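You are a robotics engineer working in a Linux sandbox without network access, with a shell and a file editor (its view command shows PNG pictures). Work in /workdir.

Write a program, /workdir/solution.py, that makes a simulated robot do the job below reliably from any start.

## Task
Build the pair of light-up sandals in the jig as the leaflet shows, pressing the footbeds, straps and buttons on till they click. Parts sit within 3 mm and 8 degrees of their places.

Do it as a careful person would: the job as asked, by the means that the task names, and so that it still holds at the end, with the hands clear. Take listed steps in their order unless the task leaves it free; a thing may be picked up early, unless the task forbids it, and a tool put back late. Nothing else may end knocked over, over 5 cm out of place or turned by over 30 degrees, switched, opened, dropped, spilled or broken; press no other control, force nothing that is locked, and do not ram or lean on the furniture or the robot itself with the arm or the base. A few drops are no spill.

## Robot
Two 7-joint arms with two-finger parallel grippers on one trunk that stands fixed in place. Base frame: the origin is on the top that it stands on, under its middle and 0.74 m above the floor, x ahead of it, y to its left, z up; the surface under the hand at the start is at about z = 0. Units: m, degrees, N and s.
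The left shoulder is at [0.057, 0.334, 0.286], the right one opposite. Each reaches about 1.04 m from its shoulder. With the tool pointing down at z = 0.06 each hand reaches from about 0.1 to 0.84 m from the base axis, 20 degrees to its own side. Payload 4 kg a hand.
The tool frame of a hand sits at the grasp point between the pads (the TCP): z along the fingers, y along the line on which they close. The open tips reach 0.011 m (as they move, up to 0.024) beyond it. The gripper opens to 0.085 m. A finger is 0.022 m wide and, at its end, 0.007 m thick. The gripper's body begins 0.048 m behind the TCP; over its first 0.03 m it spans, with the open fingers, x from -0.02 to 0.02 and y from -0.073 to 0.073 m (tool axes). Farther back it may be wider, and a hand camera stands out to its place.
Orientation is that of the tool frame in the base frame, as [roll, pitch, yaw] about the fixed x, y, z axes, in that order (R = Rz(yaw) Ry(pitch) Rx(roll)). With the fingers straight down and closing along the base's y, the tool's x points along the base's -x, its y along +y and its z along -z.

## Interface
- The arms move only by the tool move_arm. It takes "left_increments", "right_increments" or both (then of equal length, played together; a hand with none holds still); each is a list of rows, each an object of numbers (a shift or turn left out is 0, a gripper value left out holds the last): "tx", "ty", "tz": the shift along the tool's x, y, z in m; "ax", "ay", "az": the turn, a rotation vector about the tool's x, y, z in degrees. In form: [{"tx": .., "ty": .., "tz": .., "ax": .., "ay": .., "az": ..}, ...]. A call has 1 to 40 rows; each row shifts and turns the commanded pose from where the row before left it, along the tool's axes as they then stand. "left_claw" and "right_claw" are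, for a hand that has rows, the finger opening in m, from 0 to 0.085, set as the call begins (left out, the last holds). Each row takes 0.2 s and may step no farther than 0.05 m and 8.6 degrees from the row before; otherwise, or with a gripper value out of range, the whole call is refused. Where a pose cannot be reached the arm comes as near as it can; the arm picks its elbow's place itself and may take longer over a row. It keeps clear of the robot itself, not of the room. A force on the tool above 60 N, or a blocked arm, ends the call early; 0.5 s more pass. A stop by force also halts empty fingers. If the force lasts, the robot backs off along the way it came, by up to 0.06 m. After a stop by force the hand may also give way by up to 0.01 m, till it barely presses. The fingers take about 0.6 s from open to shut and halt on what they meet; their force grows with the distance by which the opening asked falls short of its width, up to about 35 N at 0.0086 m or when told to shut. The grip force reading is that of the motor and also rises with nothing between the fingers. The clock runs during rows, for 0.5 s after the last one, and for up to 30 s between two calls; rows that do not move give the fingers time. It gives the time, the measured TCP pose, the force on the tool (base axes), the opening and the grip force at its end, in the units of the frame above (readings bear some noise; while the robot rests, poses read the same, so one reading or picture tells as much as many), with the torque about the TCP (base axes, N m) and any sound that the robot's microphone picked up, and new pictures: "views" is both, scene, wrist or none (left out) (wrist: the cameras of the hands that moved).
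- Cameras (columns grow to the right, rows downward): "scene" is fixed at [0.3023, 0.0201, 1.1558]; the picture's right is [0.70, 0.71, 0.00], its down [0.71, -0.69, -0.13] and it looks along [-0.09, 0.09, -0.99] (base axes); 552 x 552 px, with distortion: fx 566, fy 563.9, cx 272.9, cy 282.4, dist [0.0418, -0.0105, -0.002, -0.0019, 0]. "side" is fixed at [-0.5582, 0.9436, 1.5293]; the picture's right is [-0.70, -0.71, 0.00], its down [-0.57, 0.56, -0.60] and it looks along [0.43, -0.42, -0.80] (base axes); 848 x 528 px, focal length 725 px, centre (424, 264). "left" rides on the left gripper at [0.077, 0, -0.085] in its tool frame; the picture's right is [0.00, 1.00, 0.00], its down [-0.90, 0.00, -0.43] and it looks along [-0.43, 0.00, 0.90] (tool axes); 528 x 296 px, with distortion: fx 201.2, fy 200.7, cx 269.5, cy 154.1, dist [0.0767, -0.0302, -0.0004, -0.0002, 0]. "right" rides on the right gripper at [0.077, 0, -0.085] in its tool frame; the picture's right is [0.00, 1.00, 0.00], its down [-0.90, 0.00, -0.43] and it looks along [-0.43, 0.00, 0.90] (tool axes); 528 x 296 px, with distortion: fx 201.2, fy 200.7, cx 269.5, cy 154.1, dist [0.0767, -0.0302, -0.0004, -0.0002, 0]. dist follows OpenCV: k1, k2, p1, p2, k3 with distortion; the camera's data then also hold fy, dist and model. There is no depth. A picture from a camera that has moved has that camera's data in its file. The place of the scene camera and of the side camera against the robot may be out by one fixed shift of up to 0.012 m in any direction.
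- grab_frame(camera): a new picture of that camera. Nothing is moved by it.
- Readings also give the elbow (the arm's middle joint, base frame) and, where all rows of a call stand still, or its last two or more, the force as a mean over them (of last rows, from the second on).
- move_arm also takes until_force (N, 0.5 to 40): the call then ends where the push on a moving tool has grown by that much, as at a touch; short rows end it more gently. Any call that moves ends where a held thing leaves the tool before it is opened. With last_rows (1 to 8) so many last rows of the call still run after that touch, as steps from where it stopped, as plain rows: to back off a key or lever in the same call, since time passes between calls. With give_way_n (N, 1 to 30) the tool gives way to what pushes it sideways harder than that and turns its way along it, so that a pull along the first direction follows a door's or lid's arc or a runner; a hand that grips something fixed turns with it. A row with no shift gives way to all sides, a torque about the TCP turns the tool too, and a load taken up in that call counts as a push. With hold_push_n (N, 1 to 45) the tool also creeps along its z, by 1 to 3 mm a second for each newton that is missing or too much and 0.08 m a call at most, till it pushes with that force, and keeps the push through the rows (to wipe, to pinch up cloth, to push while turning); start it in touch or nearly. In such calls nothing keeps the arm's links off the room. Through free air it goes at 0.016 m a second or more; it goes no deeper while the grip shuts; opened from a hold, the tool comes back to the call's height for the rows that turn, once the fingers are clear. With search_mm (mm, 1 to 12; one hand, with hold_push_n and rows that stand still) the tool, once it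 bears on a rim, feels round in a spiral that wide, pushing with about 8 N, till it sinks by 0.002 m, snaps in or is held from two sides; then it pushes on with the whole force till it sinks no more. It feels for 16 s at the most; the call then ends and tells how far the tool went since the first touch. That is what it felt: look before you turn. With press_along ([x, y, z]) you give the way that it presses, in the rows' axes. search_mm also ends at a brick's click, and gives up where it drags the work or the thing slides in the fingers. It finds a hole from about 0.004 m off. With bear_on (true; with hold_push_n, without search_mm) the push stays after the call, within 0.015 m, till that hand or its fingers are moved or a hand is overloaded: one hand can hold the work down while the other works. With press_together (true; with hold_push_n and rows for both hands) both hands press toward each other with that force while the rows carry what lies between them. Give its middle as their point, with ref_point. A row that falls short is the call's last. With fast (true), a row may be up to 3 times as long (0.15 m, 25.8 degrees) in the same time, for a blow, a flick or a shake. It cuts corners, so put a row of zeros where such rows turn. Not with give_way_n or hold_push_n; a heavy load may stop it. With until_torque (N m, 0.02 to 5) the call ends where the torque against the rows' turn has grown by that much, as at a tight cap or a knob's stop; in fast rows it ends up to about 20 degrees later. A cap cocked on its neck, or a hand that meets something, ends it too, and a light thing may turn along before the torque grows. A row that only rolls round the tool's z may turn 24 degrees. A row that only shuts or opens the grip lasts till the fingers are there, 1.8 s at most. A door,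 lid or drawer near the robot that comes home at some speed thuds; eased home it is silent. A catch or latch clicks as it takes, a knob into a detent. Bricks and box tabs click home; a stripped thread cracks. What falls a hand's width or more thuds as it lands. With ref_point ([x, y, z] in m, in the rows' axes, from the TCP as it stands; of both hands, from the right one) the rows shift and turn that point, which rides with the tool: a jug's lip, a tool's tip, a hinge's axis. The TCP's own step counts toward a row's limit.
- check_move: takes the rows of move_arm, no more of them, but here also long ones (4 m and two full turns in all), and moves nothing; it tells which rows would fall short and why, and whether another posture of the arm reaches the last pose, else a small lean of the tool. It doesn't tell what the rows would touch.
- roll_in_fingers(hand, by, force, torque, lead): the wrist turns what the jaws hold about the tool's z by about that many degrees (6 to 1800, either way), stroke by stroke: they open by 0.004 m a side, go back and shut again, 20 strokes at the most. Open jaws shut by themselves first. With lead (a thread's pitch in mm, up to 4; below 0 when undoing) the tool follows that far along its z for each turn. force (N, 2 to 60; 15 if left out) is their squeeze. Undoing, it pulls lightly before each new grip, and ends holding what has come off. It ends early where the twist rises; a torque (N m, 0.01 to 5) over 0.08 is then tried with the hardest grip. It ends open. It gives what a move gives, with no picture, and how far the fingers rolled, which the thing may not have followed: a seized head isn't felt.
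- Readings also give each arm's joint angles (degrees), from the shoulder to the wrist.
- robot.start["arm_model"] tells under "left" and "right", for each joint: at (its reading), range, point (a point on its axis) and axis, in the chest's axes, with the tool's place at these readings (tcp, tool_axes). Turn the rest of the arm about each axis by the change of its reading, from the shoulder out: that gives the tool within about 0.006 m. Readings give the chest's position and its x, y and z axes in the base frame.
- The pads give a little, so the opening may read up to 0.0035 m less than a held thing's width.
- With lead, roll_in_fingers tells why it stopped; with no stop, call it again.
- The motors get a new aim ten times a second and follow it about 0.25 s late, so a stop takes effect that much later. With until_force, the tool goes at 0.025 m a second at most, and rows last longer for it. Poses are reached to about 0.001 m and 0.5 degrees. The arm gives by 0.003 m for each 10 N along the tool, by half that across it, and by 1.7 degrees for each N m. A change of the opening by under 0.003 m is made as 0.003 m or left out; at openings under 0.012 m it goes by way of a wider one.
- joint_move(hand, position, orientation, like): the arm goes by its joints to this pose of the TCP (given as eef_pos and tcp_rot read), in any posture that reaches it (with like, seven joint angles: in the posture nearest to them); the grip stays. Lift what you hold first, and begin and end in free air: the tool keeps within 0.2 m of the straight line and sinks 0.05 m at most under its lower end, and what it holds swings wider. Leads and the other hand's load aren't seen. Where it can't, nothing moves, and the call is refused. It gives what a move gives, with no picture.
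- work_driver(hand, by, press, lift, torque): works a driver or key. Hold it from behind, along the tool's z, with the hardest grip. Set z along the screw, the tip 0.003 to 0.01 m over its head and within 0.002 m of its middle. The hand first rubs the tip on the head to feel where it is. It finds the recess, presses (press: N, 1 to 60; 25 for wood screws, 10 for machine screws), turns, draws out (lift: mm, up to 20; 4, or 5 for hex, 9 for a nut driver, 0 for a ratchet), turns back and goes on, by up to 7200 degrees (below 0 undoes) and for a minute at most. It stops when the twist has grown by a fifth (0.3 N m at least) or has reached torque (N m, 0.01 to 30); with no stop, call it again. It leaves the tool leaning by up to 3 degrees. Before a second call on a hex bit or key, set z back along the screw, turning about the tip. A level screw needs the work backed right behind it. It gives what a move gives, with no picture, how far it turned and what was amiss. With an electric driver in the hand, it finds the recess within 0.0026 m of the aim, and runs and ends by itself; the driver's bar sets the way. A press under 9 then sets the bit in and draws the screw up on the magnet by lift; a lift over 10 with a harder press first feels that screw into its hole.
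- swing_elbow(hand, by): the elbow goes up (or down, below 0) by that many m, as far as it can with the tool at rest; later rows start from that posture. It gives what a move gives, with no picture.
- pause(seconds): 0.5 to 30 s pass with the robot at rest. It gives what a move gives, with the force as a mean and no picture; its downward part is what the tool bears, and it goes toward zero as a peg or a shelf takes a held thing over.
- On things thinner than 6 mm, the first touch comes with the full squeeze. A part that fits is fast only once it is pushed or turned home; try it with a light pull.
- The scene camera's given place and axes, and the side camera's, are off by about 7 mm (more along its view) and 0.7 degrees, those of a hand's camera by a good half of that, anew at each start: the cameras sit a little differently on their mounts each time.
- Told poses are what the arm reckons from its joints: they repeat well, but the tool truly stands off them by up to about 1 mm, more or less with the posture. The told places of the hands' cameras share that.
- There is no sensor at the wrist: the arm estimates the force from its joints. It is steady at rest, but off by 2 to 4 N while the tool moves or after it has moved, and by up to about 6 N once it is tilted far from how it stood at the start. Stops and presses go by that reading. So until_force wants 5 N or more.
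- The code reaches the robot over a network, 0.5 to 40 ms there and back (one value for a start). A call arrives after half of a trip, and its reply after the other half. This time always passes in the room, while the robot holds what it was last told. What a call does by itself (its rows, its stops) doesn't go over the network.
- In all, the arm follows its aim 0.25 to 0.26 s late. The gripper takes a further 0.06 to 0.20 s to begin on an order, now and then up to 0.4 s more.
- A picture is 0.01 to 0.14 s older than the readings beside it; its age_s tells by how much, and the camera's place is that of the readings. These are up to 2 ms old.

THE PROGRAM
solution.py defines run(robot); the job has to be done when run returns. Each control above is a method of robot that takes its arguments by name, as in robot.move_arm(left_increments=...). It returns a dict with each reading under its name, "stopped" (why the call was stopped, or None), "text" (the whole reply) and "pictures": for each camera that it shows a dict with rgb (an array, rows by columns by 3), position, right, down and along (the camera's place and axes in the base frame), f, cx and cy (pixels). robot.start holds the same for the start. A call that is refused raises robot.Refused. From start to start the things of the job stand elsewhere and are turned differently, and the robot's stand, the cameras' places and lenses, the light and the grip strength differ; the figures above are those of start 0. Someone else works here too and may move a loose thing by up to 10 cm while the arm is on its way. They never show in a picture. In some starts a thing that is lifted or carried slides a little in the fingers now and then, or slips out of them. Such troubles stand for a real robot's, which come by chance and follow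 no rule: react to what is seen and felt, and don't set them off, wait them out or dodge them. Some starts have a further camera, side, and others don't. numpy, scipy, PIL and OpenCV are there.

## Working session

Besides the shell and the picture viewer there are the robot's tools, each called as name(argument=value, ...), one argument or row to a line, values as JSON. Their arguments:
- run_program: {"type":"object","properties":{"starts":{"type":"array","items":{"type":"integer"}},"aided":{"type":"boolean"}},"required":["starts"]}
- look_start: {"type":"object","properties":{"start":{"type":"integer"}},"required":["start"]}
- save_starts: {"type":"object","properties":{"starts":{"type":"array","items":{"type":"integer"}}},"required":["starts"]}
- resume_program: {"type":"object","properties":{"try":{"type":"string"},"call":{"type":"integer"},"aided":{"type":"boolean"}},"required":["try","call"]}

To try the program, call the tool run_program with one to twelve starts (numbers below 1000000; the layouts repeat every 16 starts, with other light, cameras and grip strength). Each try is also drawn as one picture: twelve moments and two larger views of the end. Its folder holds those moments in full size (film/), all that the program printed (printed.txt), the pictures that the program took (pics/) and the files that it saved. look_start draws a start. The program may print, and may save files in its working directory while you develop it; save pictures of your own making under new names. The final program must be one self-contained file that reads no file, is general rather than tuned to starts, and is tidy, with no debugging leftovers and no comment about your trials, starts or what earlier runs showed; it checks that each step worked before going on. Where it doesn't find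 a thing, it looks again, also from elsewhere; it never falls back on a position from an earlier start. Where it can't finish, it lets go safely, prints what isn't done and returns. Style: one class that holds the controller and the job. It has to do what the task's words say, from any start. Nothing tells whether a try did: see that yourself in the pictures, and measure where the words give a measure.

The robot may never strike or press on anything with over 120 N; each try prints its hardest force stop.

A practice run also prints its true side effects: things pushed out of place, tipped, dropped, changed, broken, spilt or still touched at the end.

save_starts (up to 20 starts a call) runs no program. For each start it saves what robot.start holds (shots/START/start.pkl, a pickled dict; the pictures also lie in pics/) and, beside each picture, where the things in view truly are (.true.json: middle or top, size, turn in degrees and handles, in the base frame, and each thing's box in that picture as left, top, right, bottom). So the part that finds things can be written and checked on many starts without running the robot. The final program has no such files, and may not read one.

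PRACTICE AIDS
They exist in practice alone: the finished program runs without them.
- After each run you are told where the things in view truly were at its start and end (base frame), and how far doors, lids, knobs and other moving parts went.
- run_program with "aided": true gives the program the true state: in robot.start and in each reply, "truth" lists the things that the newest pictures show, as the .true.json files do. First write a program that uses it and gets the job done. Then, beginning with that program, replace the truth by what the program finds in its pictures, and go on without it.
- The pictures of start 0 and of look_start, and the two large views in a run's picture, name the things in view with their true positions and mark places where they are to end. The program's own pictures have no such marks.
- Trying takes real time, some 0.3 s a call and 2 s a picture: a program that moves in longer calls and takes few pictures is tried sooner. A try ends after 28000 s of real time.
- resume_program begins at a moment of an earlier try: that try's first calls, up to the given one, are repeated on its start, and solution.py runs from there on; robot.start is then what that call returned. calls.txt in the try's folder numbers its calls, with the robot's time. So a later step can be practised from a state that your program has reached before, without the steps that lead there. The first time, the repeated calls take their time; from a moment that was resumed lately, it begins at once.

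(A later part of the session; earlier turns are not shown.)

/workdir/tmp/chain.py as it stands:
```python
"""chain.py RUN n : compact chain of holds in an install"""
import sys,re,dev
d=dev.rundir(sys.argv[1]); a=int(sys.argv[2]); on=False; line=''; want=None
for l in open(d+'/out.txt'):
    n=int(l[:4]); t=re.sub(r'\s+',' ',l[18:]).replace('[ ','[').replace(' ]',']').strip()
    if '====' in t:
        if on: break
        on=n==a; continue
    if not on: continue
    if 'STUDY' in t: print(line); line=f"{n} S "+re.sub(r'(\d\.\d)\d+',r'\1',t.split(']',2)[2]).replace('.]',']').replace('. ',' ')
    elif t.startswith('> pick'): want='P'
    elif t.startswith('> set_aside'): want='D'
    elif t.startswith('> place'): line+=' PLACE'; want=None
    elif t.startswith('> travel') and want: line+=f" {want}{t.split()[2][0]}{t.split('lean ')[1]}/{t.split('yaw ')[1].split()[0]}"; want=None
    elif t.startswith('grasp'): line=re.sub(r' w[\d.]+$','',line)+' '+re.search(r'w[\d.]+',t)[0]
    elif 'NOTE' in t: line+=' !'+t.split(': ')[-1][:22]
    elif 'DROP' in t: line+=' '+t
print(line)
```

```bash
cd /workdir && cat src/5_find.py
```

```text
    # ------------------------------------------------------------ finding the jig

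    def spot_jig(self, view):
        """The jig's rough pose in this picture and its score: a dark plate with two light nests."""
        cell = 0.004
        xs, ys = np.arange(-0.1, 0.65, cell), np.arange(-0.6, 0.6, cell)
        grid = np.stack([*np.meshgrid(xs, ys), np.full((len(ys), len(xs)), JIG_TOP / 1000)], -1)
        rgb = cv2.remap(view["rgb"], self.project(view, grid).astype(np.float32), None, cv2.INTER_LINEAR)
        grey = rgb.max(2)
        seen = grey > 0
        if seen.mean() < 0.05:
            return 0.0, None
        dark = np.clip(3.6 - 5 * grey / np.median(grey[seen]), -1, 1) * seen
        best = 0.0, None
        for yaw in range(-102, -77, 3):
            def area(outline):
                corners = level(outline, 0) @ turn(Z, yaw).T / (1000 * cell) + 50
                return cv2.fillPoly(np.zeros((101, 101), np.float32), [np.int32(np.round(corners[:, :2]))], 1)

            plate, around = area(oblong(*np.multiply(JIG_HALF, 2))), area(oblong(*np.multiply(JIG_HALF, 2.3)))
            nests = sum(area(sole_outline(side) + [x, 0]) for side, x in NEST_X.items())
            pattern = sum(weight * mask / mask.sum() for weight, mask in
                          ((0.5, plate - nests), (-0.3, nests), (-0.2, around - plate)))
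            score = cv2.filter2D(dark, -1, pattern, borderType=cv2.BORDER_CONSTANT)
            row, column = np.unravel_index(score.argmax(), score.shape)
            if score.max() > best[0]:
                best = float(score.max()), frame([xs[column], ys[row], 0], yaw=yaw)
        return best

    def vantage(self, hands, target, distance, bearing, slant=0):
        """A picture of the target from a wrist camera that has a free sight of it, best at this bearing and lean."""
        paths, costs = [], []
        for hand in hands:
            if self.opening(hand) < 0.06 and self.clearance(hand, self.joints(hand)[None], OPEN, 0.05)[0] > 0.005:
                self.move(hand, claw=OPEN, rest=2)
        for yaw, lean, back in itertools.product(range(-180, 180, 30), (0, 15, -25), (0, 0.04)):
            tool = frame(rot=down(yaw, lean))
            sight = tool[:3, :3] @ turn(Y, -15) @ Z
            if (self.room_gap(target - np.outer(np.arange(0.03, distance + back, 0.02), sight)) > 0).all():
                tool[:3, 3] = target - (distance + back) * sight - (tool @ CAMERA)[:3, 3]
                paths.append([tool])
                costs.append(abs(lean - slant) / 40 + abs(wrap(yaw - bearing)) / 30 + 40 * back)
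        reached = paths and self.reach(hands, paths, np.array(costs), TRAVEL_FLOOR - 0.02)
        return self.look(reached[0]) if reached else None

    def find_jig(self, views):
        for attempt in range(5):
            score, pose = best_of([self.spot_jig(view) for view in views])
            self.jig = frame([0.22, 0, 0], yaw=-90) if pose is None else pose
            self.leaflet = self.jig @ frame(0.11 * Y)
            if score > 0.4:
                return
            view = self.vantage(["left"], np.array([0.15, 0.15 * (-1) ** attempt, 0]), 0.5, 45 * attempt)
            views = [self.look("scene")] + [view] * (view is not None)
        raise RuntimeError("the jig isn't to be seen")

    def learn_mount(self, hand, views):
        """How well these views of the jig and the fingers can be matched, how the camera then sits, and the jig."""
        def scene(delta):
            cameras = [view["tool"] @ mount @ nudge(delta[:6]) for view in views]
            return [(view, camera, *thing) for view, camera in zip(views, cameras) for thing in
                    ((*view["hiders"][0], []), (self.jig_model, jig @ nudge(delta[6:]), view["hiders"]))]

        jigs = np.array([self.fit(view, self.jig_model, self.spot_jig(view)[1], (10, 10, 10, 0.7, 0.7, 4),
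                                  (8, 8, 5, 3, 2))[0] for view in views])
        jig = frame(jigs[:, :3, 3].mean(0) * [1, 1, 0], yaw=np.median([heading(jig) for jig in jigs]))
        slopes = np.vstack([np.c_[-view["camera"][:3, :3], X, Y] for view in views])
        shifts = np.linalg.lstsq(slopes, (jigs - jig)[:, :3, 3].ravel(), rcond=0.01)[0]
        mount, jig = self.mount[hand] @ frame(shifts[:3]), frame([*shifts[3:], 0]) @ jig
        sigma = np.array([0.003] * 3 + [0.012] * 3 + [0.01, 0.01, 0.002, 1e-6, 1e-6, 0.1])
        delta, quality = max((self.adjust(scene, sigma, radii) for radii in ((5, 4, 3, 2), (9, 7, 5, 3, 2))),
                             key=lambda result: result[1])
        return quality, mount @ nudge(delta[:6]), jig @ nudge(delta[6:])

    def spot_leaflet(self, views):
        """The score and pose of the leaflet's stand by its print in these views; the origin is under its front edge."""
        sheet, shades, results = leaflet_print(), [], []
        for view in views:
            free = ~self.silhouette(view, view["hiders"], 15) if view["hiders"] else np.ones(view["rgb"].shape[:2])
            shades.append(np.float32(np.dstack([np.log(cv2.blur(view["rgb"].mean(2), (3, 3)) + 10) * free, free])))
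        plane = 0.005 * np.stack([*np.meshgrid(np.arange(-58, 68), np.arange(60)), np.zeros((60, 126))], -1)
        for ahead, yaw in itertools.product(np.arange(0.11, 0.3, 0.004), range(-14, 15, 2)):
            pose, ink, count = self.jig @ frame([0, ahead, 0], yaw=yaw), 0, 0.1
            points = carry(pose @ frame(rot=turn(X, LEAFLET_TILT)), plane)
            for view, shade in zip(views, shades):
                flat = cv2.remap(shade, np.float32(self.project(view, points)), None, cv2.INTER_LINEAR)
                around = cv2.blur(flat, (19, 17))
                ink += (around[..., 0] / (around[..., 1] + 1e-4) * flat[..., 1] - flat[..., 0]).clip(-0.4, 0.4)
                count += flat[..., 1]
            scores = cv2.matchTemplate(ink / np.sqrt(count), sheet, cv2.TM_CCOEFF_NORMED)[0]
            results.append((scores.max(), pose @ frame((0.005 * scores.argmax() - 0.08) * X)))
        return best_of(results)

    def find_leaflet(self, views):
        """Place the leaflet by these views, or else by new ones; gives the views that it took."""
        for bearing in (0, 90, -90, 0):
            score, pose = self.spot_leaflet(views)
            if score > 0.33:
                self.leaflet = pose
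                return views
            view = self.vantage(SIDES, carry(self.jig, np.array([0.02, 0.15, 0.29])), 0.2, bearing)
            views = views + [view] * (view is not None)
        raise RuntimeError("the leaflet isn't to be seen")

    def calibrate(self, hand):
        """Learn how the hand's camera sits from pictures of the jig, and give those pictures."""
        views = []
        for bearings, least in (((0, 100, -100), 0.78), ((50, -50, 180), 0.6)):
            views += [view for bearing in bearings if (view := self.vantage([hand], self.jig[:3, 3], 0.25, bearing))
                      and self.spot_jig(view)[0] > 0.3]
            quality, mount, jig = self.learn_mount(hand, views) if len(views) > 1 else (0, None, None)
            if quality > least:
                self.mount[hand], self.jig = mount, jig
                return [dict(view, camera=view["tool"] @ mount) for view in views]
        raise RuntimeError(f"the {hand} hand's camera doesn't make out the jig")

    # ------------------------------------------------------------ finding the parts

    @staticmethod
    def coloured(view, family):
        """Where the picture has the colours of this family, and the tint of each spot."""
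        low, high, least, _ = FAMILIES[family]
        hue, saturation, value = np.moveaxis(cv2.cvtColor(view["rgb"], cv2.COLOR_RGB2HSV), 2, 0)
        saturation = saturation * value / (value + 15)
        tint = np.dstack([np.cos(np.radians(hue)), np.sin(np.radians(hue)), 0 * hue])
        tint *= np.clip((saturation - 0.1) / 0.4, 0, 1)[..., None]
        return ((hue - low) % 360 < (high - low) % 360) & (saturation > least), tint

    @staticmethod
    def darkness(view, covered):
        """From 0 to 1: how much darker than the ground around it each grey spot is."""
        grey = view["rgb"].max(2)
        plain = (np.ptp(view["rgb"], axis=2) < 0.15 * grey + 8) & ~covered
        bench = np.float32(plain & (grey > 0.6 * np.median(np.append(grey[~covered], 0))))
        around = cv2.blur(grey * bench, (61, 61)) / (cv2.blur(bench, (61, 61)) + 1e-3)
        return np.clip(0.5 + 4 * (0.62 - grey / (around + 1)), 0, 1) * plain

    def patches(self, view, mask, covered):
        """The mask's patches that lie whole on the bench; those close together count as one."""
        _, ids, _, middles = cv2.connectedComponentsWithStats(cv2.dilate(np.uint8(mask), np.ones((5, 5))))
        ids, edge = ids * mask, np.pad(covered[1:-1, 1:-1], 1, constant_values=True)
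        eye, groups, areas = view["camera"][:3, 3], [], np.bincount(ids.ravel())
        for i in sorted(range(1, len(areas)), key=lambda i: -areas[i]):
            place = self.on_level(view, middles[i], 0.01)
            across, ahead, _ = carry(inv(self.jig), place)
            if areas[i] > 3 and abs(across) < 0.65 and -0.38 < ahead < 0.35 and length(place - eye) < 0.55:
                near = [members for first, members in groups if length(first - place) < 0.016]
                near[0].append(i) if near else groups.append((place, [i]))
        for place, members in groups:
            patch = np.isin(ids, members)
            if not (patch & edge).any() and self.room_gap(np.linspace(place, eye, 20)).min() > -0.015:
                yield patch

    @staticmethod
    def cut_out(view, tint, patch, weight=1.0):
        """A window around the patch, with the tints in it and how much each of its spots counts."""
        left, top, width, height = cv2.boundingRect(np.uint8(patch))
        pad = max(width, height) // 3 + 4
        window = (left - pad, top - pad, width + 2 * pad, height + 2 * pad)
        grown_patch = cv2.dilate(np.uint8(patch), np.ones((3, 3)))
        image = np.dstack([tint * grown_patch[..., None], np.ones(patch.shape) * weight])
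        image = cv2.blur(cv2.warpAffine(np.float32(image), np.c_[np.eye(2), -np.array(window[:2])], window[2:]), (2, 2))
        return dict(view=view, window=window, seen=image[..., :3], weight=image[..., 3:])

    def lay_over(self, cut, model, pose, centred=False):
        """How well the model's colours cover those in the cut-out; if centred, it is first shifted onto them."""
        view, window, seen = cut["view"], cut["window"], cut["seen"]
        labels = self.draw(view, [(model, pose)], window, int(np.clip(200 // max(window[2:]), 1, 4)))
        drawn = cv2.blur(cv2.resize(TINTS[labels], window[2:], interpolation=cv2.INTER_AREA), (3, 3))
        if length(drawn * cut["weight"]).sum() < 1:
            return 0.0, pose
        if centred:
            ours, theirs = (middle_of(length(image)) + window[:2] for image in (drawn * cut["weight"], seen))
            drawn = cv2.warpAffine(drawn, np.c_[np.eye(2), theirs - ours], window[2:])
            z = carry(pose, model["dots"].mean(0))[2]
            pose = frame(np.subtract(*self.on_level(view, np.array([theirs, ours]), z))) @ pose
        drawn *= cut["weight"]
        return 1 - 1.5 * length(drawn - seen).sum() / (length(drawn) + length(seen)).sum(), pose

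    def recognise(self, view, kinds, tint, patch):
        """(score, kind, pose) for each of these kinds that may be what makes the patch."""
        cut, extent = self.cut_out(view, tint, patch), cv2.boundingRect(np.uint8(patch))[2:]
        for kind in kinds:
            model, turns, guesses, tried = kind["model"], kind["period"] > 30, [], np.zeros(0)
            place = self.on_level(view, middle_of(np.float32(patch)), model["dots"][:, 2].mean()) * [1, 1, 0]
            for yaw in range(0, kind["period"], 12) if turns else [0]:
                pose = frame(place, yaw=yaw) @ frame(-model["dots"].mean(0) * [1, 1, 0])
                size = np.ptp(self.project(view, carry(pose, model["dots"][::3])), axis=0)
                if (abs(size - extent) < 0.3 * size.max() + 3).all():
                    guesses.append(self.lay_over(cut, model, pose, centred=True))
            for overlap, pose in sorted(guesses, key=lambda guess: -guess[0]):
                if overlap > 0.15 and len(tried) < 3 and (abs(wrap(heading(pose) - tried, kind["period"])) > 20).all():
                    tried = np.append(tried, heading(pose))
                    pose, quality = self.fit(view, model, pose, (5, 5, 0, 0, 0, 15 * turns), (4, 3, 2))
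                    yield (2 * self.lay_over(cut, model, pose)[0] + quality) / 3, kind, pose

    def recognise_outsole(self, view, kinds, patch):
        """(score, kind, pose) for each outsole whose round pocket may be this patch."""
        place = self.on_level(view, middle_of(np.float32(patch)), 0.01) * [1, 1, 0]
        scale = view["focal"][0] / length(place - view["camera"][:3, 3])
        if not 0.012 < math.sqrt(patch.sum()) / scale < 0.045:
            return
        spots = np.array([(x, y, BED_FLOOR) for y in (-20, -11, -2, -50, -62) for x in (-18, 0, 18)]) / 1000
        guesses = []
        for yaw in range(0, 360, 4):
            pose = frame(place, yaw=yaw) @ frame([0, -0.0415, 0])
            at = np.float32(self.project(view, carry(pose, spots))).reshape(-1, 3, 2)
            grey = cv2.remap(view["rgb"], at, None, cv2.INTER_LINEAR).min(2)
            guesses.append(((grey[:, ::2].min(1) - grey[:, 1]).mean() / (grey.mean() + 20), pose))
        contrast, pose = best_of(guesses)
        for kind in kinds if contrast > 0.3 else []:
            fitted, quality = self.fit(view, kind["model"], pose, (5, 5, 0, 0, 0, 8), (6, 4, 3, 2))
            yield quality, kind, fitted

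    def silhouette(self, view, things, grow):
        return cv2.dilate(np.uint8(self.draw(view, things) > 0), np.ones((grow, grow))) > 0

    def open_bench(self, view):
        """Where the picture looks onto the bench, rather than the leaflet, a column or the room."""
        spots = np.stack(np.meshgrid(*(np.arange(1.5, size, 4) for size in view["rgb"].shape[1::-1])), -1)
        places = self.on_level(view, spots, 0.008)
        across, ahead, _ = np.moveaxis(carry(inv(self.jig), places), -1, 0)
        clear = (self.room_gap(places) > -0.008) & (across > -0.6) & (-0.35 < ahead) & (ahead < 0.285)
        return cv2.resize(np.float32(clear), view["rgb"].shape[1::-1]) > 0.5

    def detect(self, view):
        """The loose parts that this picture shows."""
        covered, parts = self.silhouette(view, view["hiders"], 7), []
        known = covered | self.silhouette(view, [(self.jig_model["plate"], self.jig), *self.bodies(self.built())], 3)
        for family, (*_, enough) in FAMILIES.items():
            kinds = [kind for kind in self.kinds.values() if kind["family"] == family]
            mask, tint = self.coloured(view, family)
            mask &= covered | ~known
            if family == "dark":
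< truncated lines 235-236 >
...gs + view["hiders"], 3))
                mask, tint = dark > 0.5, dark[..., None] * Z
            for patch in self.patches(view, mask, covered):
                results = list(self.recognise_outsole(view, kinds, patch) if family == "brown"
                               else self.recognise(view, kinds, tint, patch))
                if results and best_of(results)[0] > enough:
                    score, kind, pose = best_of(results)
                    worth = score - length((pose - view["camera"])[:3, 3]) - 0.5 * (family == "dark")
                    parts.append(dict(kind=kind, pose=pose, worth=worth))
        return parts

    # ------------------------------------------------------------ keeping stock

    @staticmethod
    def bodies(parts):
        return [(part["kind"]["model"], part["pose"]) for part in parts]

    def built(self):
        return [part for sandal in self.sandals.values() for part in sandal.values()]

    @staticmethod
    def overlap(a, b):
        """Whether the middle of one part lies on the other."""
        dots = [np.float32(carry(part["pose"], part["kind"]["model"]["dots"][::4])[:, :2]) for part in (a, b)]
        return length((a["pose"] - b["pose"])[:2, 3]) < 0.12 and any(
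            cv2.pointPolygonTest(cv2.convexHull(p), q.mean(0).tolist(), True) > -0.008 for p, q in (dots, dots[::-1]))

    def take_stock(self, view):
        """Merge the parts in this picture into the list of loose ones, mark that piece of bench as seen, and give them.

        While a part is known to have fallen, nothing new is taken at first sight: it may lie any way up."""
        parts = self.detect(view)
        for part in parts:
            olds = [old for old in self.loose if self.overlap(old, part)]
            known = any(old["kind"] is part["kind"] for old in olds)
            if all(part["worth"] > old["worth"] - 0.1 for old in olds) and (known or not self.fallen):
                self.loose = [old for old in self.loose if not self.overlap(old, part)] + [part]
        cells, eye = carry(self.jig, self.cells), view["camera"][:3, 3]
        free = ~self.silhouette(view, view["hiders"] + self.bodies(self.built()), 25)
        odd = np.max([self.likeness(view["rgb"], paint) for paint in PAINTS if paint != "brown"], axis=0) > 0.7
        odd &= free & self.open_bench(view) & ~self.silhouette(view, view["hiders"] + self.bodies(self.loose), 7)
        odd = self.sample(view, cv2.dilate(cv2.erode(np.uint8(odd), np.ones((3, 3))), np.ones((21, 21))), cells)
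        free = self.sample(view, np.pad(free[15:-15, 15:-15], 15), cells)
        near = np.clip((0.5 - length(cells - eye)) / 0.2, 0, 1)
        near *= self.room_gap(np.linspace(cells + 0.01 * Z, eye, 12)).min(0) > 0
        self.unseen = np.maximum(self.unseen * (1 - 0.9 * free * near), 3 * odd * near * self.interest)
        return parts

    def forget(self, part):
        self.loose = [other for other in self.loose if other is not part]

    def lose(self, place, fallen=False):
        """The part being worked on is somewhere around this place."""
        self.last_place = place * [1, 1, 0]
        self.fallen |= fallen
        around = np.exp(-(length(carry(self.jig, self.cells) - self.last_place) / 0.15) ** 2)
        self.unseen, self.interest = self.unseen + 2 * around, np.maximum(self.interest, around)

    def search(self):
        """Look at the piece of bench that is least known, the nearer to the last place the better; gives the view."""
        cells = carry(self.jig, self.cells)
        self.unseen *= self.room_gap(cells) > 0
        near = np.exp(-(length(cells[:, None] - cells) / 0.09) ** 2)
        best = (near @ self.unseen * (self.unseen > 0) * np.exp(-length(cells - self.last_place) / 0.5)).argmax()
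        self.unseen *= 1 - 0.5 * near[best]
        self.interest *= 1 - 0.7 * near[best]
        view = self.vantage(SIDES, cells[best], 0.29, self.random.uniform(-180, 180))
        if view is not None:
            self.take_stock(view)
        return view

    def stock(self, kind):
        """The likeliest loose parts of this kind, as many as are still needed, and whether that is all of them."""
        count = sum(name == kind["name"] for _, name in self.todo())
        parts = sorted((part for part in self.loose if part["kind"] is kind), key=lambda part: -part["worth"])
        return parts[:count], len(parts) >= count

    def survey(self):
        """Look over the bench till all the parts have been seen."""
        self.last_place = self.jig[:3, 3]
        for _ in range(24):
            if self.unseen.max() < 1.5 and all(self.stock(kind)[1] for kind in self.kinds.values()):
                break
            view = self.search()
            self.last_place = self.last_place if view is None else view["camera"][:3, 3] * [1, 1, 0]

    def find(self, kind):
        """The loose part of this kind that is nearest to the last place; None if there is none."""
        studied = []
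        for attempt in range(30):
            if self.stock(kind)[1] and not self.fallen:
                break
            view = self.search()
            if view is not None and (self.fallen or attempt > 2 and not self.stock(kind)[1]):
                clues = [clue for clue in self.clues(view, kind)
                         if sum(length(clue - old) < 0.03 for old in studied) < 2]
                if clues:
                    studied.append(clues[0])
                    self.study(kind, clues[0])
        self.fallen = False
        return min(self.stock(kind)[0], key=lambda part: length(part["pose"][:3, 3] - self.last_place), default=None)

    # ------------------------------------------------------------ finding a part that lies any way up

    def traces(self, view, kind):
        """The tints in the picture that a stray part of this kind would explain, and how much each spot counts."""
        parts = self.loose + self.built()
        alike = [(part["kind"]["colours"], part["pose"]) for part in parts if part["kind"]["family"] == kind["family"]]
        clear = self.open_bench(view) & ~self.silhouette(view, view["hiders"] + alike, 7)
        behind = self.silhouette(view, view["hiders"] + self.bodies(parts), 3)
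        mask, tint = self.coloured(view, kind["family"])
        if kind["family"] == "dark":
            plate = np.uint8(self.silhouette(view, [(self.jig_model["plate"], self.jig)], 1) & ~behind)
            grounds = [clear & (cv2.erode(ground, np.ones((5, 5))) > 0) for ground in (plate, 1 - plate)]
            dark, clear = sum(self.darkness(view, ~ground) for ground in grounds), grounds[0] | grounds[1]
            mask = cv2.morphologyEx(np.uint8(dark > 0.5), cv2.MORPH_OPEN, np.ones((4, 4))) > 0
            tint = dark[..., None] * Z
        mask &= clear
        return tint * mask[..., None], np.where(behind & ~mask, 0.4, 1) * clear

    def clues(self, view, kind):
        """Places at which this picture shows traces of a stray part of this kind, the likeliest first."""
        strength, eye, found = length(self.traces(view, kind)[0]), view["camera"][:3, 3], []
        if kind["paints"]:
            strength *= np.max([self.likeness(view["rgb"], paint) for paint in kind["paints"]], axis=0)
        count, ids = cv2.connectedComponents(cv2.dilate(np.uint8(strength > 0.3), np.ones((7, 7))))
        for i in range(1, count):
            place = self.on_level(view, middle_of(np.float32(strength * (ids == i))), 0.012)
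            area = strength[ids == i].sum() * (length(place - eye) / view["focal"][0]) ** 2
            if area > 3e-5 and length(place - eye) < 0.45:
                found.append((min(area, 3e-4) * math.exp(-length(place - self.last_place) / 0.15), place))
        return [place for _, place in sorted(found, key=lambda clue: -clue[0])]

    def guess_poses(self, kind, cuts, centre):
        """Poses at which the part's colours cover those in the cut-outs: the best for each of several ways up."""
        def overlap(pose, centred=False):
            return np.mean([self.lay_over(cut, kind["colours"], pose @ origin, centred)[0] for cut in cuts])

        def sighted(pose):
            places = [self.lay_over(cut, kind["colours"], pose @ origin, True)[1] @ inv(origin)[:, 3] for cut in cuts]
            sights = [unit((place - cut["view"]["camera"][:, 3])[:3]) for place, cut in zip(places, cuts)]
            across = [1.001 * np.eye(3) - np.outer(sight, sight) for sight in sights]
            crossing = np.linalg.solve(sum(across), sum(a @ place[:3] for a, place in zip(across, places)))
            return frame(crossing, pose[:3, :3])

        origin, guesses = frame(-kind["colours"]["dots"].mean(0)), []
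        for up in itertools.product((0, 1, -1), repeat=3):
            if any(up) and math.degrees(math.atan2(up[1], up[0])) % 360 < kind["period"]:
                rot = Rotation.align_vectors([Z], [up])[0].as_matrix()
                poses = [frame(centre, turn(Z, yaw) @ rot) for yaw in range(0, 360, 20)]
                guesses.append(best_of([(overlap(pose, True) + 0.03 * (up == (0, 0, 1)), pose) for pose in poses]))
        for _, pose in sorted(guesses, key=lambda guess: -guess[0])[:6]:
            score, pose = best_of([(overlap(start), start) for start in (pose, sighted(pose))])
            for size in (2, 2, 1, 1, 1, 0.5, 0.5):
                for step in np.diag(np.repeat([0.002, 0.1], 3)) * size:
                    for moved in (pose @ nudge(step), pose @ nudge(-step)):
                        score, pose = best_of([(score, pose), (overlap(moved), moved)])
            yield pose @ origin

    def cut_around(self, kind, views, place):
        """The middle of the traces that these pictures show near this place, and cut-outs of those traces."""
        size, traces, cuts = length(kind["model"]["dots"] - kind["middle"]).max(), [], []
        grid, votes = place * [1, 1, 0] + 0.003 * np.mgrid[-16:17, -16:17, 1:24].reshape(3, -1).T, 0
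        for view in views:
            tint, weight = self.traces(view, kind)
            scale = view["focal"][0] / length(place - view["camera"][:3, 3])
            votes += np.sqrt(self.sample(view, cv2.GaussianBlur(length(tint), None, scale * size / 2), grid))
            traces.append((tint, weight, scale))
        centre = grid[votes.argmax()]
        for view, (tint, weight, scale) in zip(views, traces):
            around = np.stack(np.meshgrid(*map(np.arange, weight.shape[::-1])), -1) - self.project(view, centre)
            patch = (length(tint) > 0) & (length(around) < scale * (1.5 * size + 0.005))
            if length(tint)[patch].sum() > 20:
                cuts.append(self.cut_out(view, tint, patch, weight))
        return centre, cuts

    def hole_darkness(self, views, pose):
        """How much darker than its rim the middle of a button's underside looks, if it lies in this pose."""
        points = carry(pose, level(np.vstack([circle(0.001, 8), circle(0.0054, 8)]), 0))
        shades = [np.median(self.sample(view, view["rgb"].max(2), points).reshape(2, -1), axis=1) for view in views
                  if unit(pose[:3, 3] - view["camera"][:3, 3]) @ pose[:3, 2] > 0.3]
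        return max((1 - hole / (rim + 1) for hole, rim in shades), default=0.35)

    def fit_freely(self, kind, cuts, guess, others, tilt):
        """The score and the pose at which the part meets all these cut-outs; it may tilt by about so many radians."""
        def scene(delta):
            pose = pivot @ nudge(delta) @ inv(pivot) @ guess
            return [(view, view["camera"], kind["model"], pose, others + view["hiders"]) for view in views]

        pivot, views = frame(middle(kind, guess)), [cut["view"] for cut in cuts]
        delta, quality = self.adjust(scene, np.array([0.003, 0.003, 0.003, tilt, tilt, 0.1]), (6, 4, 3, 2))
        pose = scene(delta)[0][3]
        return (2 * np.mean([self.lay_over(cut, kind["colours"], pose)[0] for cut in cuts]) + quality) / 3, pose

    def locate(self, kind, views, place, guesses):
        """The score and the pose of a stray part of this kind, from pictures of it from several sides."""
        def doubt(pose):
            return max(twin[2, :3] @ self.doubted for twin in twins(kind, pose)) > 0.9

        def buried(pose):
            return sum((depth_in(part["kind"], carry(inv(part["pose"]) @ pose, kind["corners"])) > 0.001).mean()
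                       for part in near if part["kind"]["family"] == "teal")

        (centre, cuts), results = self.cut_around(kind, views, place), [(0.0, None)]
        near = [part for part in self.loose + self.built() if length(part["pose"][:3, 3] - centre) < 0.15]
        for guess in [*guesses, *self.guess_poses(kind, cuts, centre)] if len(cuts) > 1 else []:
            free = self.fit_freely(kind, cuts, guess, self.bodies(near), 0.1)
            lying = self.fit_freely(kind, cuts, toppled(kind, free[1]), self.bodies(near), 1e-6)
            for (score, pose), bonus in ((free, 0), (lying, 0.04)):
                if "stud" in kind:
                    pose = max(pose, rolled(kind, pose), key=lambda p: self.hole_darkness(views, p) - 0.2 * doubt(p))
                if "reversible" in kind and pose[2, 2] < 0:
                    pose = rolled(kind, pose)
                results.append((score + bonus + 0.01 * pose[2, 2] - 0.06 * doubt(pose) - buried(pose), pose))
        return best_of(results)

    def study(self, kind, place):
        """Look at this place from three sides and from above, and take a part of this kind into stock however it lies.

        A black bar looks alike from all its sides; it is taken to lie flat unless the fingers have felt otherwise."""
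        bearing, distance = self.random.uniform(0, 120), 0.18 + 0.4 * np.ptp(kind["model"]["dots"])
        views = [view for way, slant in ((0, -25), (60, 15), (120, -25), (240, -25))
                 if (view := self.vantage(SIDES, place, distance, bearing + way, slant))]
        guesses = [part["pose"] for view in views for part in self.take_stock(view) if part["kind"] is kind]
        score, pose = self.locate(kind, views, place, guesses) if len(views) > 1 else (0.0, None)
        if score > 0.36:
            if kind["family"] == "dark" and abs(pose[2, 1]) < 0.7:
                to_flat = math.degrees(math.atan2(pose[2, 0], pose[2, 2]))
                pose = rolled(kind, pose, to_flat + 90 * (self.doubted[2] > 0.9))
            pose = raised(pose, -carry(pose, kind["model"]["dots"])[:, 2].min(initial=0))
            centre = middle(kind, pose)
            if pose[2, 2] > 0.98 and centre[2] < kind["middle"][2] + 0.004:
                pose = frame(centre * [1, 1, 0], yaw=heading(pose)) @ frame(-kind["middle"] * [1, 1, 0])
            part = dict(kind=kind, pose=pose, worth=1.0 if on_bench(pose) else 2.0)
            self.loose = [part, *(old for old in self.loose if not self.overlap(old, part)
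                                  or old["kind"] is not kind and on_bench(old["pose"]))]
            self.last_place, self.fallen, self.doubted = centre * [1, 1, 0], False, 0 * Z
```

```bash
cd /workdir && cat dev.py harness.py wrap_drop2.py wrap_normal.py; cat st.py; cat ed.py
```

```text
"""Recording wrapper and replay robot (development only)."""
import pickle, sys, traceback, numpy as np
np.set_printoptions(precision=2,suppress=True,linewidth=220)
class Recorder:
    def __init__(s,robot,start=None):
        s._r=robot; s.start=start or robot.start; s.Refused=robot.Refused; s._f=open('log.pkl','wb'); pickle.dump(('start',{},start or robot.start),s._f); s.n=0
    def __getattr__(s,name):
        def call(**kw):
            s.n+=1
            try: out=getattr(s._r,name)(**kw)
            except s.Refused as e:
                pickle.dump((name,kw,str(e)),s._f); s._f.flush(); s.refusals=s.__dict__.get('refusals',0)+1; raise
            pickle.dump((name,kw,out),s._f); s._f.flush(); return out
        return call
def records(path):
    out=[]
    with open(path,'rb') as f:
        while True:
            try: out.append(pickle.load(f))
            except (EOFError,pickle.UnpicklingError): return out
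            if isinstance(out[-1],tuple) and out[-1][0]=='offset': out+=[('skip',{},'')]*(out.pop()[2])
class End(BaseException): pass
class Replay:
    class Refused(Exception): pass
        s.log=records(path); s.start=s.log[0][2]; s.n=0
    def __getattr__(s,name):
        def call(**kw):
            s.n+=1
            if s.n>=len(s.log) or s.log[s.n][0]!=name: raise End(f'call {s.n}: {name}')
            out=s.log[s.n][2]
            if isinstance(out,str): raise s.Refused(out)
            return out
        return call
import types, cv2
def views(path,mounts=None):
    """Cobbler and {call number: view} of a recorded run."""
    import main
    L=records(path); c=main.Cobbler(types.SimpleNamespace(start=L[0][2],Refused=KeyError)); V={}
    if mounts: c.mount.update(mounts)
    for i,(n,kw,out) in enumerate(L):
        if isinstance(out,str): continue
        if 'left_eef_pos' in out: c.reading=out
        if n=='grab_frame': V[i]=c.as_view(kw['camera'],out['pictures'][kw['camera']])
    return c,V,L
def overlay(c,v,things,centre=None,half=(264,148),scale=2,others=(),cam=None,colors=[(0,255,0),(255,0,255),(255,255,0),(0,255,255)]):
    from main import inv,carry
    cam=v['camera'] if cam is None else cam
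    ctr=np.array([264,148.]) if centre is None else c.pixels(v,carry(inv(cam),np.array(centre,float))); half=np.broadcast_to(half,2)
    M=np.array([[scale,0,(half[0]-ctr[0])*scale],[0,scale,(half[1]-ctr[1])*scale]])
    im=cv2.warpAffine(v['rgb'],M,(int(2*half[0]*scale),int(2*half[1]*scale)),flags=cv2.INTER_CUBIC).clip(0,255).astype(np.uint8)
    for k,(m,P) in enumerate(things):
        p=c.outline(v,m,inv(cam)@P,[(a,inv(cam)@b) for a,b in others if a is not m])[0]; at=c.pixels(v,carry(inv(cam)@P,p))
        for a in at@M[:,:2].T+M[:,2]: cv2.circle(im,tuple(np.round(a*16).astype(int).tolist()),12,colors[k%len(colors)],-1,cv2.LINE_AA,4)
    return im

def traced(base):
    """Subclass that writes what it does into out.txt and its fits into fits.pkl."""
    import main, time
    from main import twist, inv, heading, length
    class T(base):
        patience=10
        def __init__(s,robot):
            s.out=open('out.txt','w'); s.fits=open('fits.pkl','wb'); s.t0=time.time(); s.depth=0; s.ctx=[]
            base.__init__(s,robot)
        def w(s,*a):
            print(f"{s.robot.n:4d} {s.reading['time']:6.1f} r{time.time()-s.t0:4.0f}",'  '*len(s.ctx),*a,file=s.out,flush=True)
        def note(s,*a):
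            s.w('NOTE',*a)
            base.note(s,f'#{s.robot.n}',*[str(x)[:130] for x in a]); s.notes=getattr(s,'notes',0)+1
            if s.notes>s.patience: raise End()
        def fit(s,view,model,pose,spread,*a,**k):
            P,q=base.fit(s,view,model,pose,spread,*a,**k)
            who=sys._getframe(1).f_code.co_name
            if not who.startswith('recognise'):
                d=twist(inv(pose)@P); s.w('fit',who,'q%.2f'%q,'d',d[:3]*1e3,np.degrees(d[3:]),'at',P[:3,3]*1e3,'%.1f'%heading(P))
                pickle.dump(dict(n=s.robot.n,who=who,view={k_:v for k_,v in view.items() if k_!='rgb'},model=model,before=pose,pose=P,q=q,others=k.get('others',())),s.fits); s.fits.flush()
            return P,q
        def play(s,hand,poses,claw=None,**how):
            try: return base.play(s,hand,poses,claw,**how)
            finally:
                r=s.reading; who=[f.name for f in traceback.extract_stack()[-4:-1] if f.name not in('move','play')][-1]
                extra={k:v for k,v in r.items() if not k.startswith(('left','right','chest')) and k not in('text','time','pictures','truth') and v}
                s.w(who,hand[0],'z%.1f'%(s.tool(hand)[2,3]*1e3),'err',(s.tool(hand)-s.aim[hand])[:3,3]*1e3,'F',r[hand+'_contact_force'],'w%.1f'%(r[hand+'_gripper_width']*1e3),'g',r[hand+'_finger_force'],extra or '')
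        def look(s,camera):
            v=base.look(s,camera); v['n']=s.robot.n; return v
        def locate(s,kind,views,place,guesses):
            st=state_of(s); score,P=base.locate(s,kind,views,place,guesses)
            pickle.dump(dict(st=st,kind=kind['name'],views=[v['n'] for v in views],place=place,guesses=guesses,score=score,pose=P),open(f'study_{s.robot.n}.pkl','wb'))
            s.w('STUDY',[v['n'] for v in views],(place*1e3).round(),'%.2f'%score,*([] if P is None else [(main.middle(kind,P)*1e3).round(),'up',P[2,:3].round(2),'yaw %.0f'%heading(P)]))
            return score,P
        def approach(s,side,part):
            st=state_of(s,part)
            try: return base.approach(s,side,part)
            except RuntimeError:
                pickle.dump(dict(st=st,side=side),open(f'approach_{s.robot.n}.pkl','wb')); raise
    def wrapm(name,show):
        def f(s,*a,**k):
            s.w('>',name,show(s,*a)); s.ctx.append(name)
            try: return getattr(super(T,s),name)(*a,**k)
            finally: s.ctx.pop()
        setattr(T,name,f)
    def snap(s,side,kind):
        pickle.dump(state_of(s),open(f'state_{s.robot.n}.pkl','wb'))
        return f"==== {side} {kind['name']}"
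    wrapm('install',snap)
    wrapm('pick',lambda s,side,p:f"{p['pose'][:2,3]*1e3} {heading(p['pose']):.0f} worth {p['worth']:.2f}")
    wrapm('place',lambda s,*a:'')
    wrapm('set_aside',lambda s,*a:'')
    wrapm('press_from_above',lambda s,*a:'')
    wrapm('search',lambda s,*a:'')
    wrapm('enter',lambda s,h,k,home:f"home z {home[2,3]*1e3:.1f}")
    wrapm('travel',lambda s,h,t,q:f"{h} {t[:3,3]*1e3} yaw {heading(t):.0f} lean {np.degrees(np.arccos(-t[2,2].clip(-1,1))):.0f}")
    return T

STATE='reading aim resting mount jig leaflet unseen active straddle arms random last_place interest'.split()
def state_of(s,part=None):
    import copy
    pack=lambda p:dict(p,kind=p['kind']['name'],**({'this':True} if p is part else {}))
    st={k:getattr(s,k) for k in STATE+['fallen','doubted','shunned']}; st.update(loose=[pack(p) for p in s.loose],sandals={a:{n:pack(p) for n,p in d.items()} for a,d in s.sandals.items()})
    st['reading']={k:v for k,v in st['reading'].items() if k!='pictures'}
    return copy.deepcopy(st)
def resumed(cls,robot,run,n):
    """cls in the state that it had at call n of that run."""
    import glob
    d=rundir(run); r=Recorder(robot,pickle.load(open(d+'/log.pkl','rb'))[2]); r.n=n
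    pickle.dump(('offset',{},n),r._f)
    c=cls(r); st=pickle.load(open(f'{d}/state_{n}.pkl','rb')); un=lambda p:dict(p,kind=c.kinds[p['kind']])
    c.__dict__.update(st); c.loose=[un(p) for p in c.loose]; c.sandals={a:{k:un(p) for k,p in x.items()} for a,x in c.sandals.items()}
    c.prepare=lambda:True
    return c

def go(c):
    import time
    t=time.time()
    try: c.build()
    except End: print('gave up')
    print('refusals',c.robot.__dict__.get('refusals',0),'real %.0f'%(time.time()-t))

def rundir(key):
    import glob
    a,_,b=key.partition('_')
    return glob.glob(f'/workdir/runs/{int(a):03d}_start{b or "*"}')[0]

def offline(run,n,cls=None):
    """A Cobbler in the state of call n of that run, without a robot."""
    import main
    d=rundir(run); start=pickle.load(open(d+'/log.pkl','rb'))[2]
    c=(cls or main.Cobbler)(types.SimpleNamespace(start=start,Refused=KeyError)); st=n if isinstance(n,dict) else pickle.load(open(f'{d}/state_{n}.pkl','rb')); un=lambda p:dict(p,kind=c.kinds[p['kind']])
    arms=c.arms; c.__dict__.update(st); c.arms=arms; c.loose=[un(p) for p in c.loose]; c.sandals={a:{k:un(p) for k,p in x.items()} for a,x in c.sandals.items()}
    return c

def replay(run,n,cls=None):
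    """A Cobbler in the state of call n of that run, with a robot that repeats the run's replies from there."""
    c=offline(run,n,cls); r=Replay(rundir(run)+'/log.pkl'); r.n=n; c.robot=r; c.troubles=(RuntimeError,r.Refused)
    return c
"""Development only: lets go of parts in mid-carry, to try the recoveries."""
import os,re,numpy as np,dev
from main import *
class Fail(BaseException): pass
def dropper(base,chance=0.7,only=None,seed=None):
    class D(base):
        patience=10**6
        def __init__(s,robot):
            base.__init__(s,robot); s.plan=None; s.rng=np.random.default_rng(seed or int(re.search(r'(\d+)_start(\d+)',os.getcwd()).expand(r'\1\2'))); s.log=[]; s.stats=[]
        def note(s,*a):
            s.w('NOTE',*a); s.log.append(f"#{s.robot.n} "+str(a[0]).split(': ')[-1][:28])
            if s.ctx and len(s.log)>7: raise Fail()
        def drop(s,phase):
            if not s.held or s.plan!=phase: return
            s.plan=None; held,s.held=s.held,None; hand=held['hand']; s.w('DROP',phase); s.dropped=s.robot.n,phase
            d=turn(Z,s.rng.uniform(0,360))@X*s.rng.uniform(0,0.07)*(phase!='low'); goal=frame(d)@s.aim[hand]
            if phase!='low': goal=goal@frame(rot=turn(Y,s.rng.uniform(-20,20)))@frame(rot=turn(X,s.rng.uniform(-10,10)))
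            if not np.isfinite(s.rank(hand,[[s.aim[hand],goal]],OPEN)[0][0]): goal=s.aim[hand]
            start=s.aim[hand]; way=twist(inv(start)@goal); n=max(int(length(way[3:])/0.12)+1,4)
            s.play(hand,[start@nudge(way*(k+1)/n) for k in range(n)]+[goal],claw=max(held['width'],s.opening(hand))+0.004)
            s.move(hand,claw=held['width']-SQUEEZE,rest=3); s.held=held; s.feel_load()
        def travel(s,hand,tool,posture):
            s.drop('lift')
            if s.held and s.plan=='way':
                way=s.route(hand,posture,True)
                if way:
                    q=s.joints(hand); q=q+(way[0]-q)*s.rng.uniform(0.2,0.9); pose=s.chain(s.arms[hand],q[None])[2][0]
                    base.travel(s,hand,pose,q); s.drop('way')
            return base.travel(s,hand,tool,posture)
        def align(s,side,hand,kind):
            s.drop('over')
            if s.plan=='low':
                s.move(hand,raised(s.aim[hand],-s.rng.uniform(0,LIFT-s.seat(side,kind)[2,3]-0.03))); s.drop('low')
            return base.align(s,side,hand,kind)
        def install(s,side,kind):
            s.log=[]; s.dropped=None; t=s.reading['time']; n=s.robot.n; ok=True
            s.plan=s.rng.choice(['lift','way','over','low'],p=[0.3,0.35,0.2,0.15]) if s.rng.uniform()<chance and (not only or re.search(only,kind['name'])) else None
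            try: base.install(s,side,kind)
            except (Fail,RuntimeError):
                ok=False; s.sandals[side][kind['name']]=dict(kind=kind,pose=s.seat(side,kind)); s.fallen=False; s.hindrance=None
            dt=s.reading['time']-t; s.stats.append((bool(s.dropped),ok,dt)); s.w('RESULT',ok,side,kind['name'],s.dropped,'%.0f s'%dt,s.log)
            if not ok or len(s.log)>1+bool(s.dropped): print('ok' if ok else 'FAIL',n,side[0],kind['name'].split()[-1 if kind['period']==360 and 'heel' not in kind['name'] else 0],s.dropped and s.dropped[1],'%.0fs'%dt,'; '.join(s.log[bool(s.dropped):][:3]),len(s.log))
            if sum(not x[1] for x in s.stats)>2: raise dev.End()
        def build(s):
            try: base.build(s)
            finally: print('drops',sum(x[0] for x in s.stats),'failed',sum(not x[1] for x in s.stats),'of',len(s.stats))
    return D
import sys; sys.path.insert(0,'/workdir')
from main import *
import dev,harness
def run(robot):
    dev.go(harness.dropper(dev.traced(Cobbler),chance=1.0,only='strap|shank')(dev.Recorder(robot)))
import sys; sys.path.insert(0,'/workdir')
from main import *
import dev
def run(robot):
    dev.go(dev.traced(Cobbler)(dev.Recorder(robot)))
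"""st.py run n [to] [name=regex] : story of the install that begins at call n"""
import sys,re,dev,main,numpy as np
d=dev.rundir(sys.argv[1]); a=int(sys.argv[2]); o=dict(x.split('=') for x in sys.argv[3:] if '=' in x); b=[int(x) for x in sys.argv[3:] if '=' not in x]; b=b[0] if b else None
ev=[]; name=None; started=False
for l in open(d+'/out.txt'):
    n=int(l[:4]); t=re.sub(r'\s+',' ',l[18:]).replace('[ ','[').replace(' ]',']').strip()
    if '====' in t and n<=a and not (started and n>a): name=t.split('==== ')[1].split(' ',1)[1]; ev=[]; started=n==a
    elif '====' in t and (b is None or n>b): b=b or n; break
    if n<a or (b and n>b): continue
    if re.search(o.get('show','NOTE|DROP|> pick|> place|set_aside|STUDY|> search|fit|> enter|press_from_above$'),t) or ' grasp ' in l or 'stopped' in t or 'heard' in t:
        t=re.sub(r'err \[.*?\] F \[.*?\] ','',t); t=re.sub(r'(\d+\.\d)\d+',r'\1',t) if 'fit' not in t else re.sub(r'(q\d\.\d\d).*? at',r'\1 at',t); t=t.replace('stopped in row','row').replace("{'stopped': ",'').replace('the force on the tool changed by as much as was asked','force')
        t=re.sub(r'NOTE .*?sandal: ','NOTE ',t)
        if ev and (t.startswith('> search') and ev[-1][1].startswith('> search')): ev[-1]=(ev[-1][0],ev[-1][1]+'+')
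        elif ev and t.startswith('grasp') and ev[-1][1].startswith('grasp'): ev[-1]=(n,t[:100])
        else: ev.append((n,t[:100]))
L=dev.records(d+'/log.pkl'); seen=[]; last=None; pat=o.get('name',name.replace('left ','').replace('right ',''))
for i,(nm,kw,out) in enumerate(L[:(b or len(L))+1]):
    if isinstance(out,str): continue
    if 'left_eef_pos' in out: last=out
    for t in out.get('truth') or []:
        if re.search(pat,str(t.get('name'))):
            c=np.array(t['centre'])*1e3; near=min(np.linalg.norm(np.array(last[h+'_eef_pos'])*1e3-c) if last[h+'_finger_force']>1 else 999 for h in('left','right'))
            key=np.r_[c,t['yaw']/3,t['tilt']/3]
            if (near<70 and 'all' not in o) or any(abs(key-k).max()<2.5 for k in seen): continue
            seen.append(key)
            if i>=a: ev.append((i+0.5,f"      TRUE {t['name']} {c.round().astype(int)} yaw {t['yaw']:.0f} tilt {t['tilt']}"))
print(name)
for n,t in sorted(ev,key=lambda e:e[0])[:int(o.get('max',70))]: print(int(n),t)
"""rep(file, old, new): exact single replacement"""
def rep(f,a,b):
    p='/workdir/src/'+f; s=open(p).read(); assert s.count(a)==1,(f,s.count(a),a[:60]); open(p,'w').write(s.replace(a,b))
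def between(f,a,b,new):
    p='/workdir/src/'+f; s=open(p).read(); i=s.index(a); j=s.index(b,i) if b else len(s); open(p,'w').write(s[:i]+new+s[j:])
```

```bash
cd /workdir; ./py tmp/chain.py 29_127 719 | head -50; ./py tmp/chain.py 29_125 707 | head -40
```

```text
 Pl0/-164 w16.3 PLACE DROP way !it slipped out of the 
750 S  0.6 [463 14 25] up [-0.5 -0 -0.8] yaw 49 Pl38/-131 w16.3 Dl56/180
780 S  0.5 [134 -70 25] up [0.5 0 -0.8] yaw -0 Pl38/-0 w16.6 Dl56/-135
811 S  0.6 [243 -101 25] up [-0.5 -0 -0.8] yaw 44 Pl14/-136 w16.3 Dl56/-180
840 S  0.6 [151 -70 25] up [0.5 0 -0.8] yaw -1 Pl38/-1 w16.6 Dl56/-180
871 S  0.5 [170 -70 25] up [0.5 0 -0.8] yaw -179 Pl14/-179 w16.3 Dl56/-135
901 S  0.5 [257 -118 25] up [0.5 -0 -0.8] yaw 45 Pl38/45 w16.3 Dl56/-135
932 S  0.6 [244 -101 25] up [0.5 0 -0.8] yaw -136 Pl14/-136 w16.3 Dl56/-180
962 S  0.6 [183 -70 24] up [-0.5 0 -0.8] yaw -0 Pl14/180 w16.3 Dl56/-135
994 S  0.6 [199 -117 24] up [-0.5 0 -0.8] yaw -134 Pl38/46 !the fingers didn't get
1014 S  0.5 [199 -117 25] up [-0.5 0 -0.8] yaw -134 Pl56/-134 w16.6 Dl38/45
1046 S  0.7 [237 -144 12] up [0 1 0.0] yaw -122 Pl38/148 w48.0 Dl49/-135 Pl0/135 w16.3 PLACE
 Pr0/-26 w16.5 PLACE DROP way !it slipped out of the 
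737 S  0.4 [441 -114 23] up [0.4 -0.0 -0.8] yaw 48 Pr15/51 w16.8 Dr56/135
767 S  0.4 [311 236 23] up [0.4 0.0 -0.9] yaw 138 Pr15/135 w16.8 Dr56/-0
799 S  0.4 [421 178 22] up [-0.4 0.0 -0.9] yaw -3 Pr38/-178 w16.8 Dr56/135
830 S  0.4 [280 264 22] up [-0.4 -0.0 -0.9] yaw 135 Pr38/-50 w16.8 Dr56/135
859 S  0.4 [299 246 22] up [-0.4 0.0 -0.9] yaw -48 Pr15/136 w16.8 Dr56/135
890 S  0.4 [313 206 23] up [0.4 0.0 -0.9] yaw 142 Pr15/139 w16.8 Dr56/-0 !it slipped out of the 
919 S  0.4 [429 150 23] up [-0.4 -0.0 -0.8] yaw -3 Pr38/172 w16.5 Dr56/135
955 S  0.4 [298 247 23] up [0.4 -0.0 -0.9] yaw 133 Pr15/136 w16.8 Dr56/135 !it slipped out of the 
983 S  0.6 [226 351 11] up [-0 1 0.0] yaw -61 Pr0/-151 w2.8 Dr56/135
1015 S  0.6 [326 250 10] up [-0 1 0.0] yaw -135 Pr26/135 w61.9 Dr56/-0 Pr0/90 w16.5 PLACE
```

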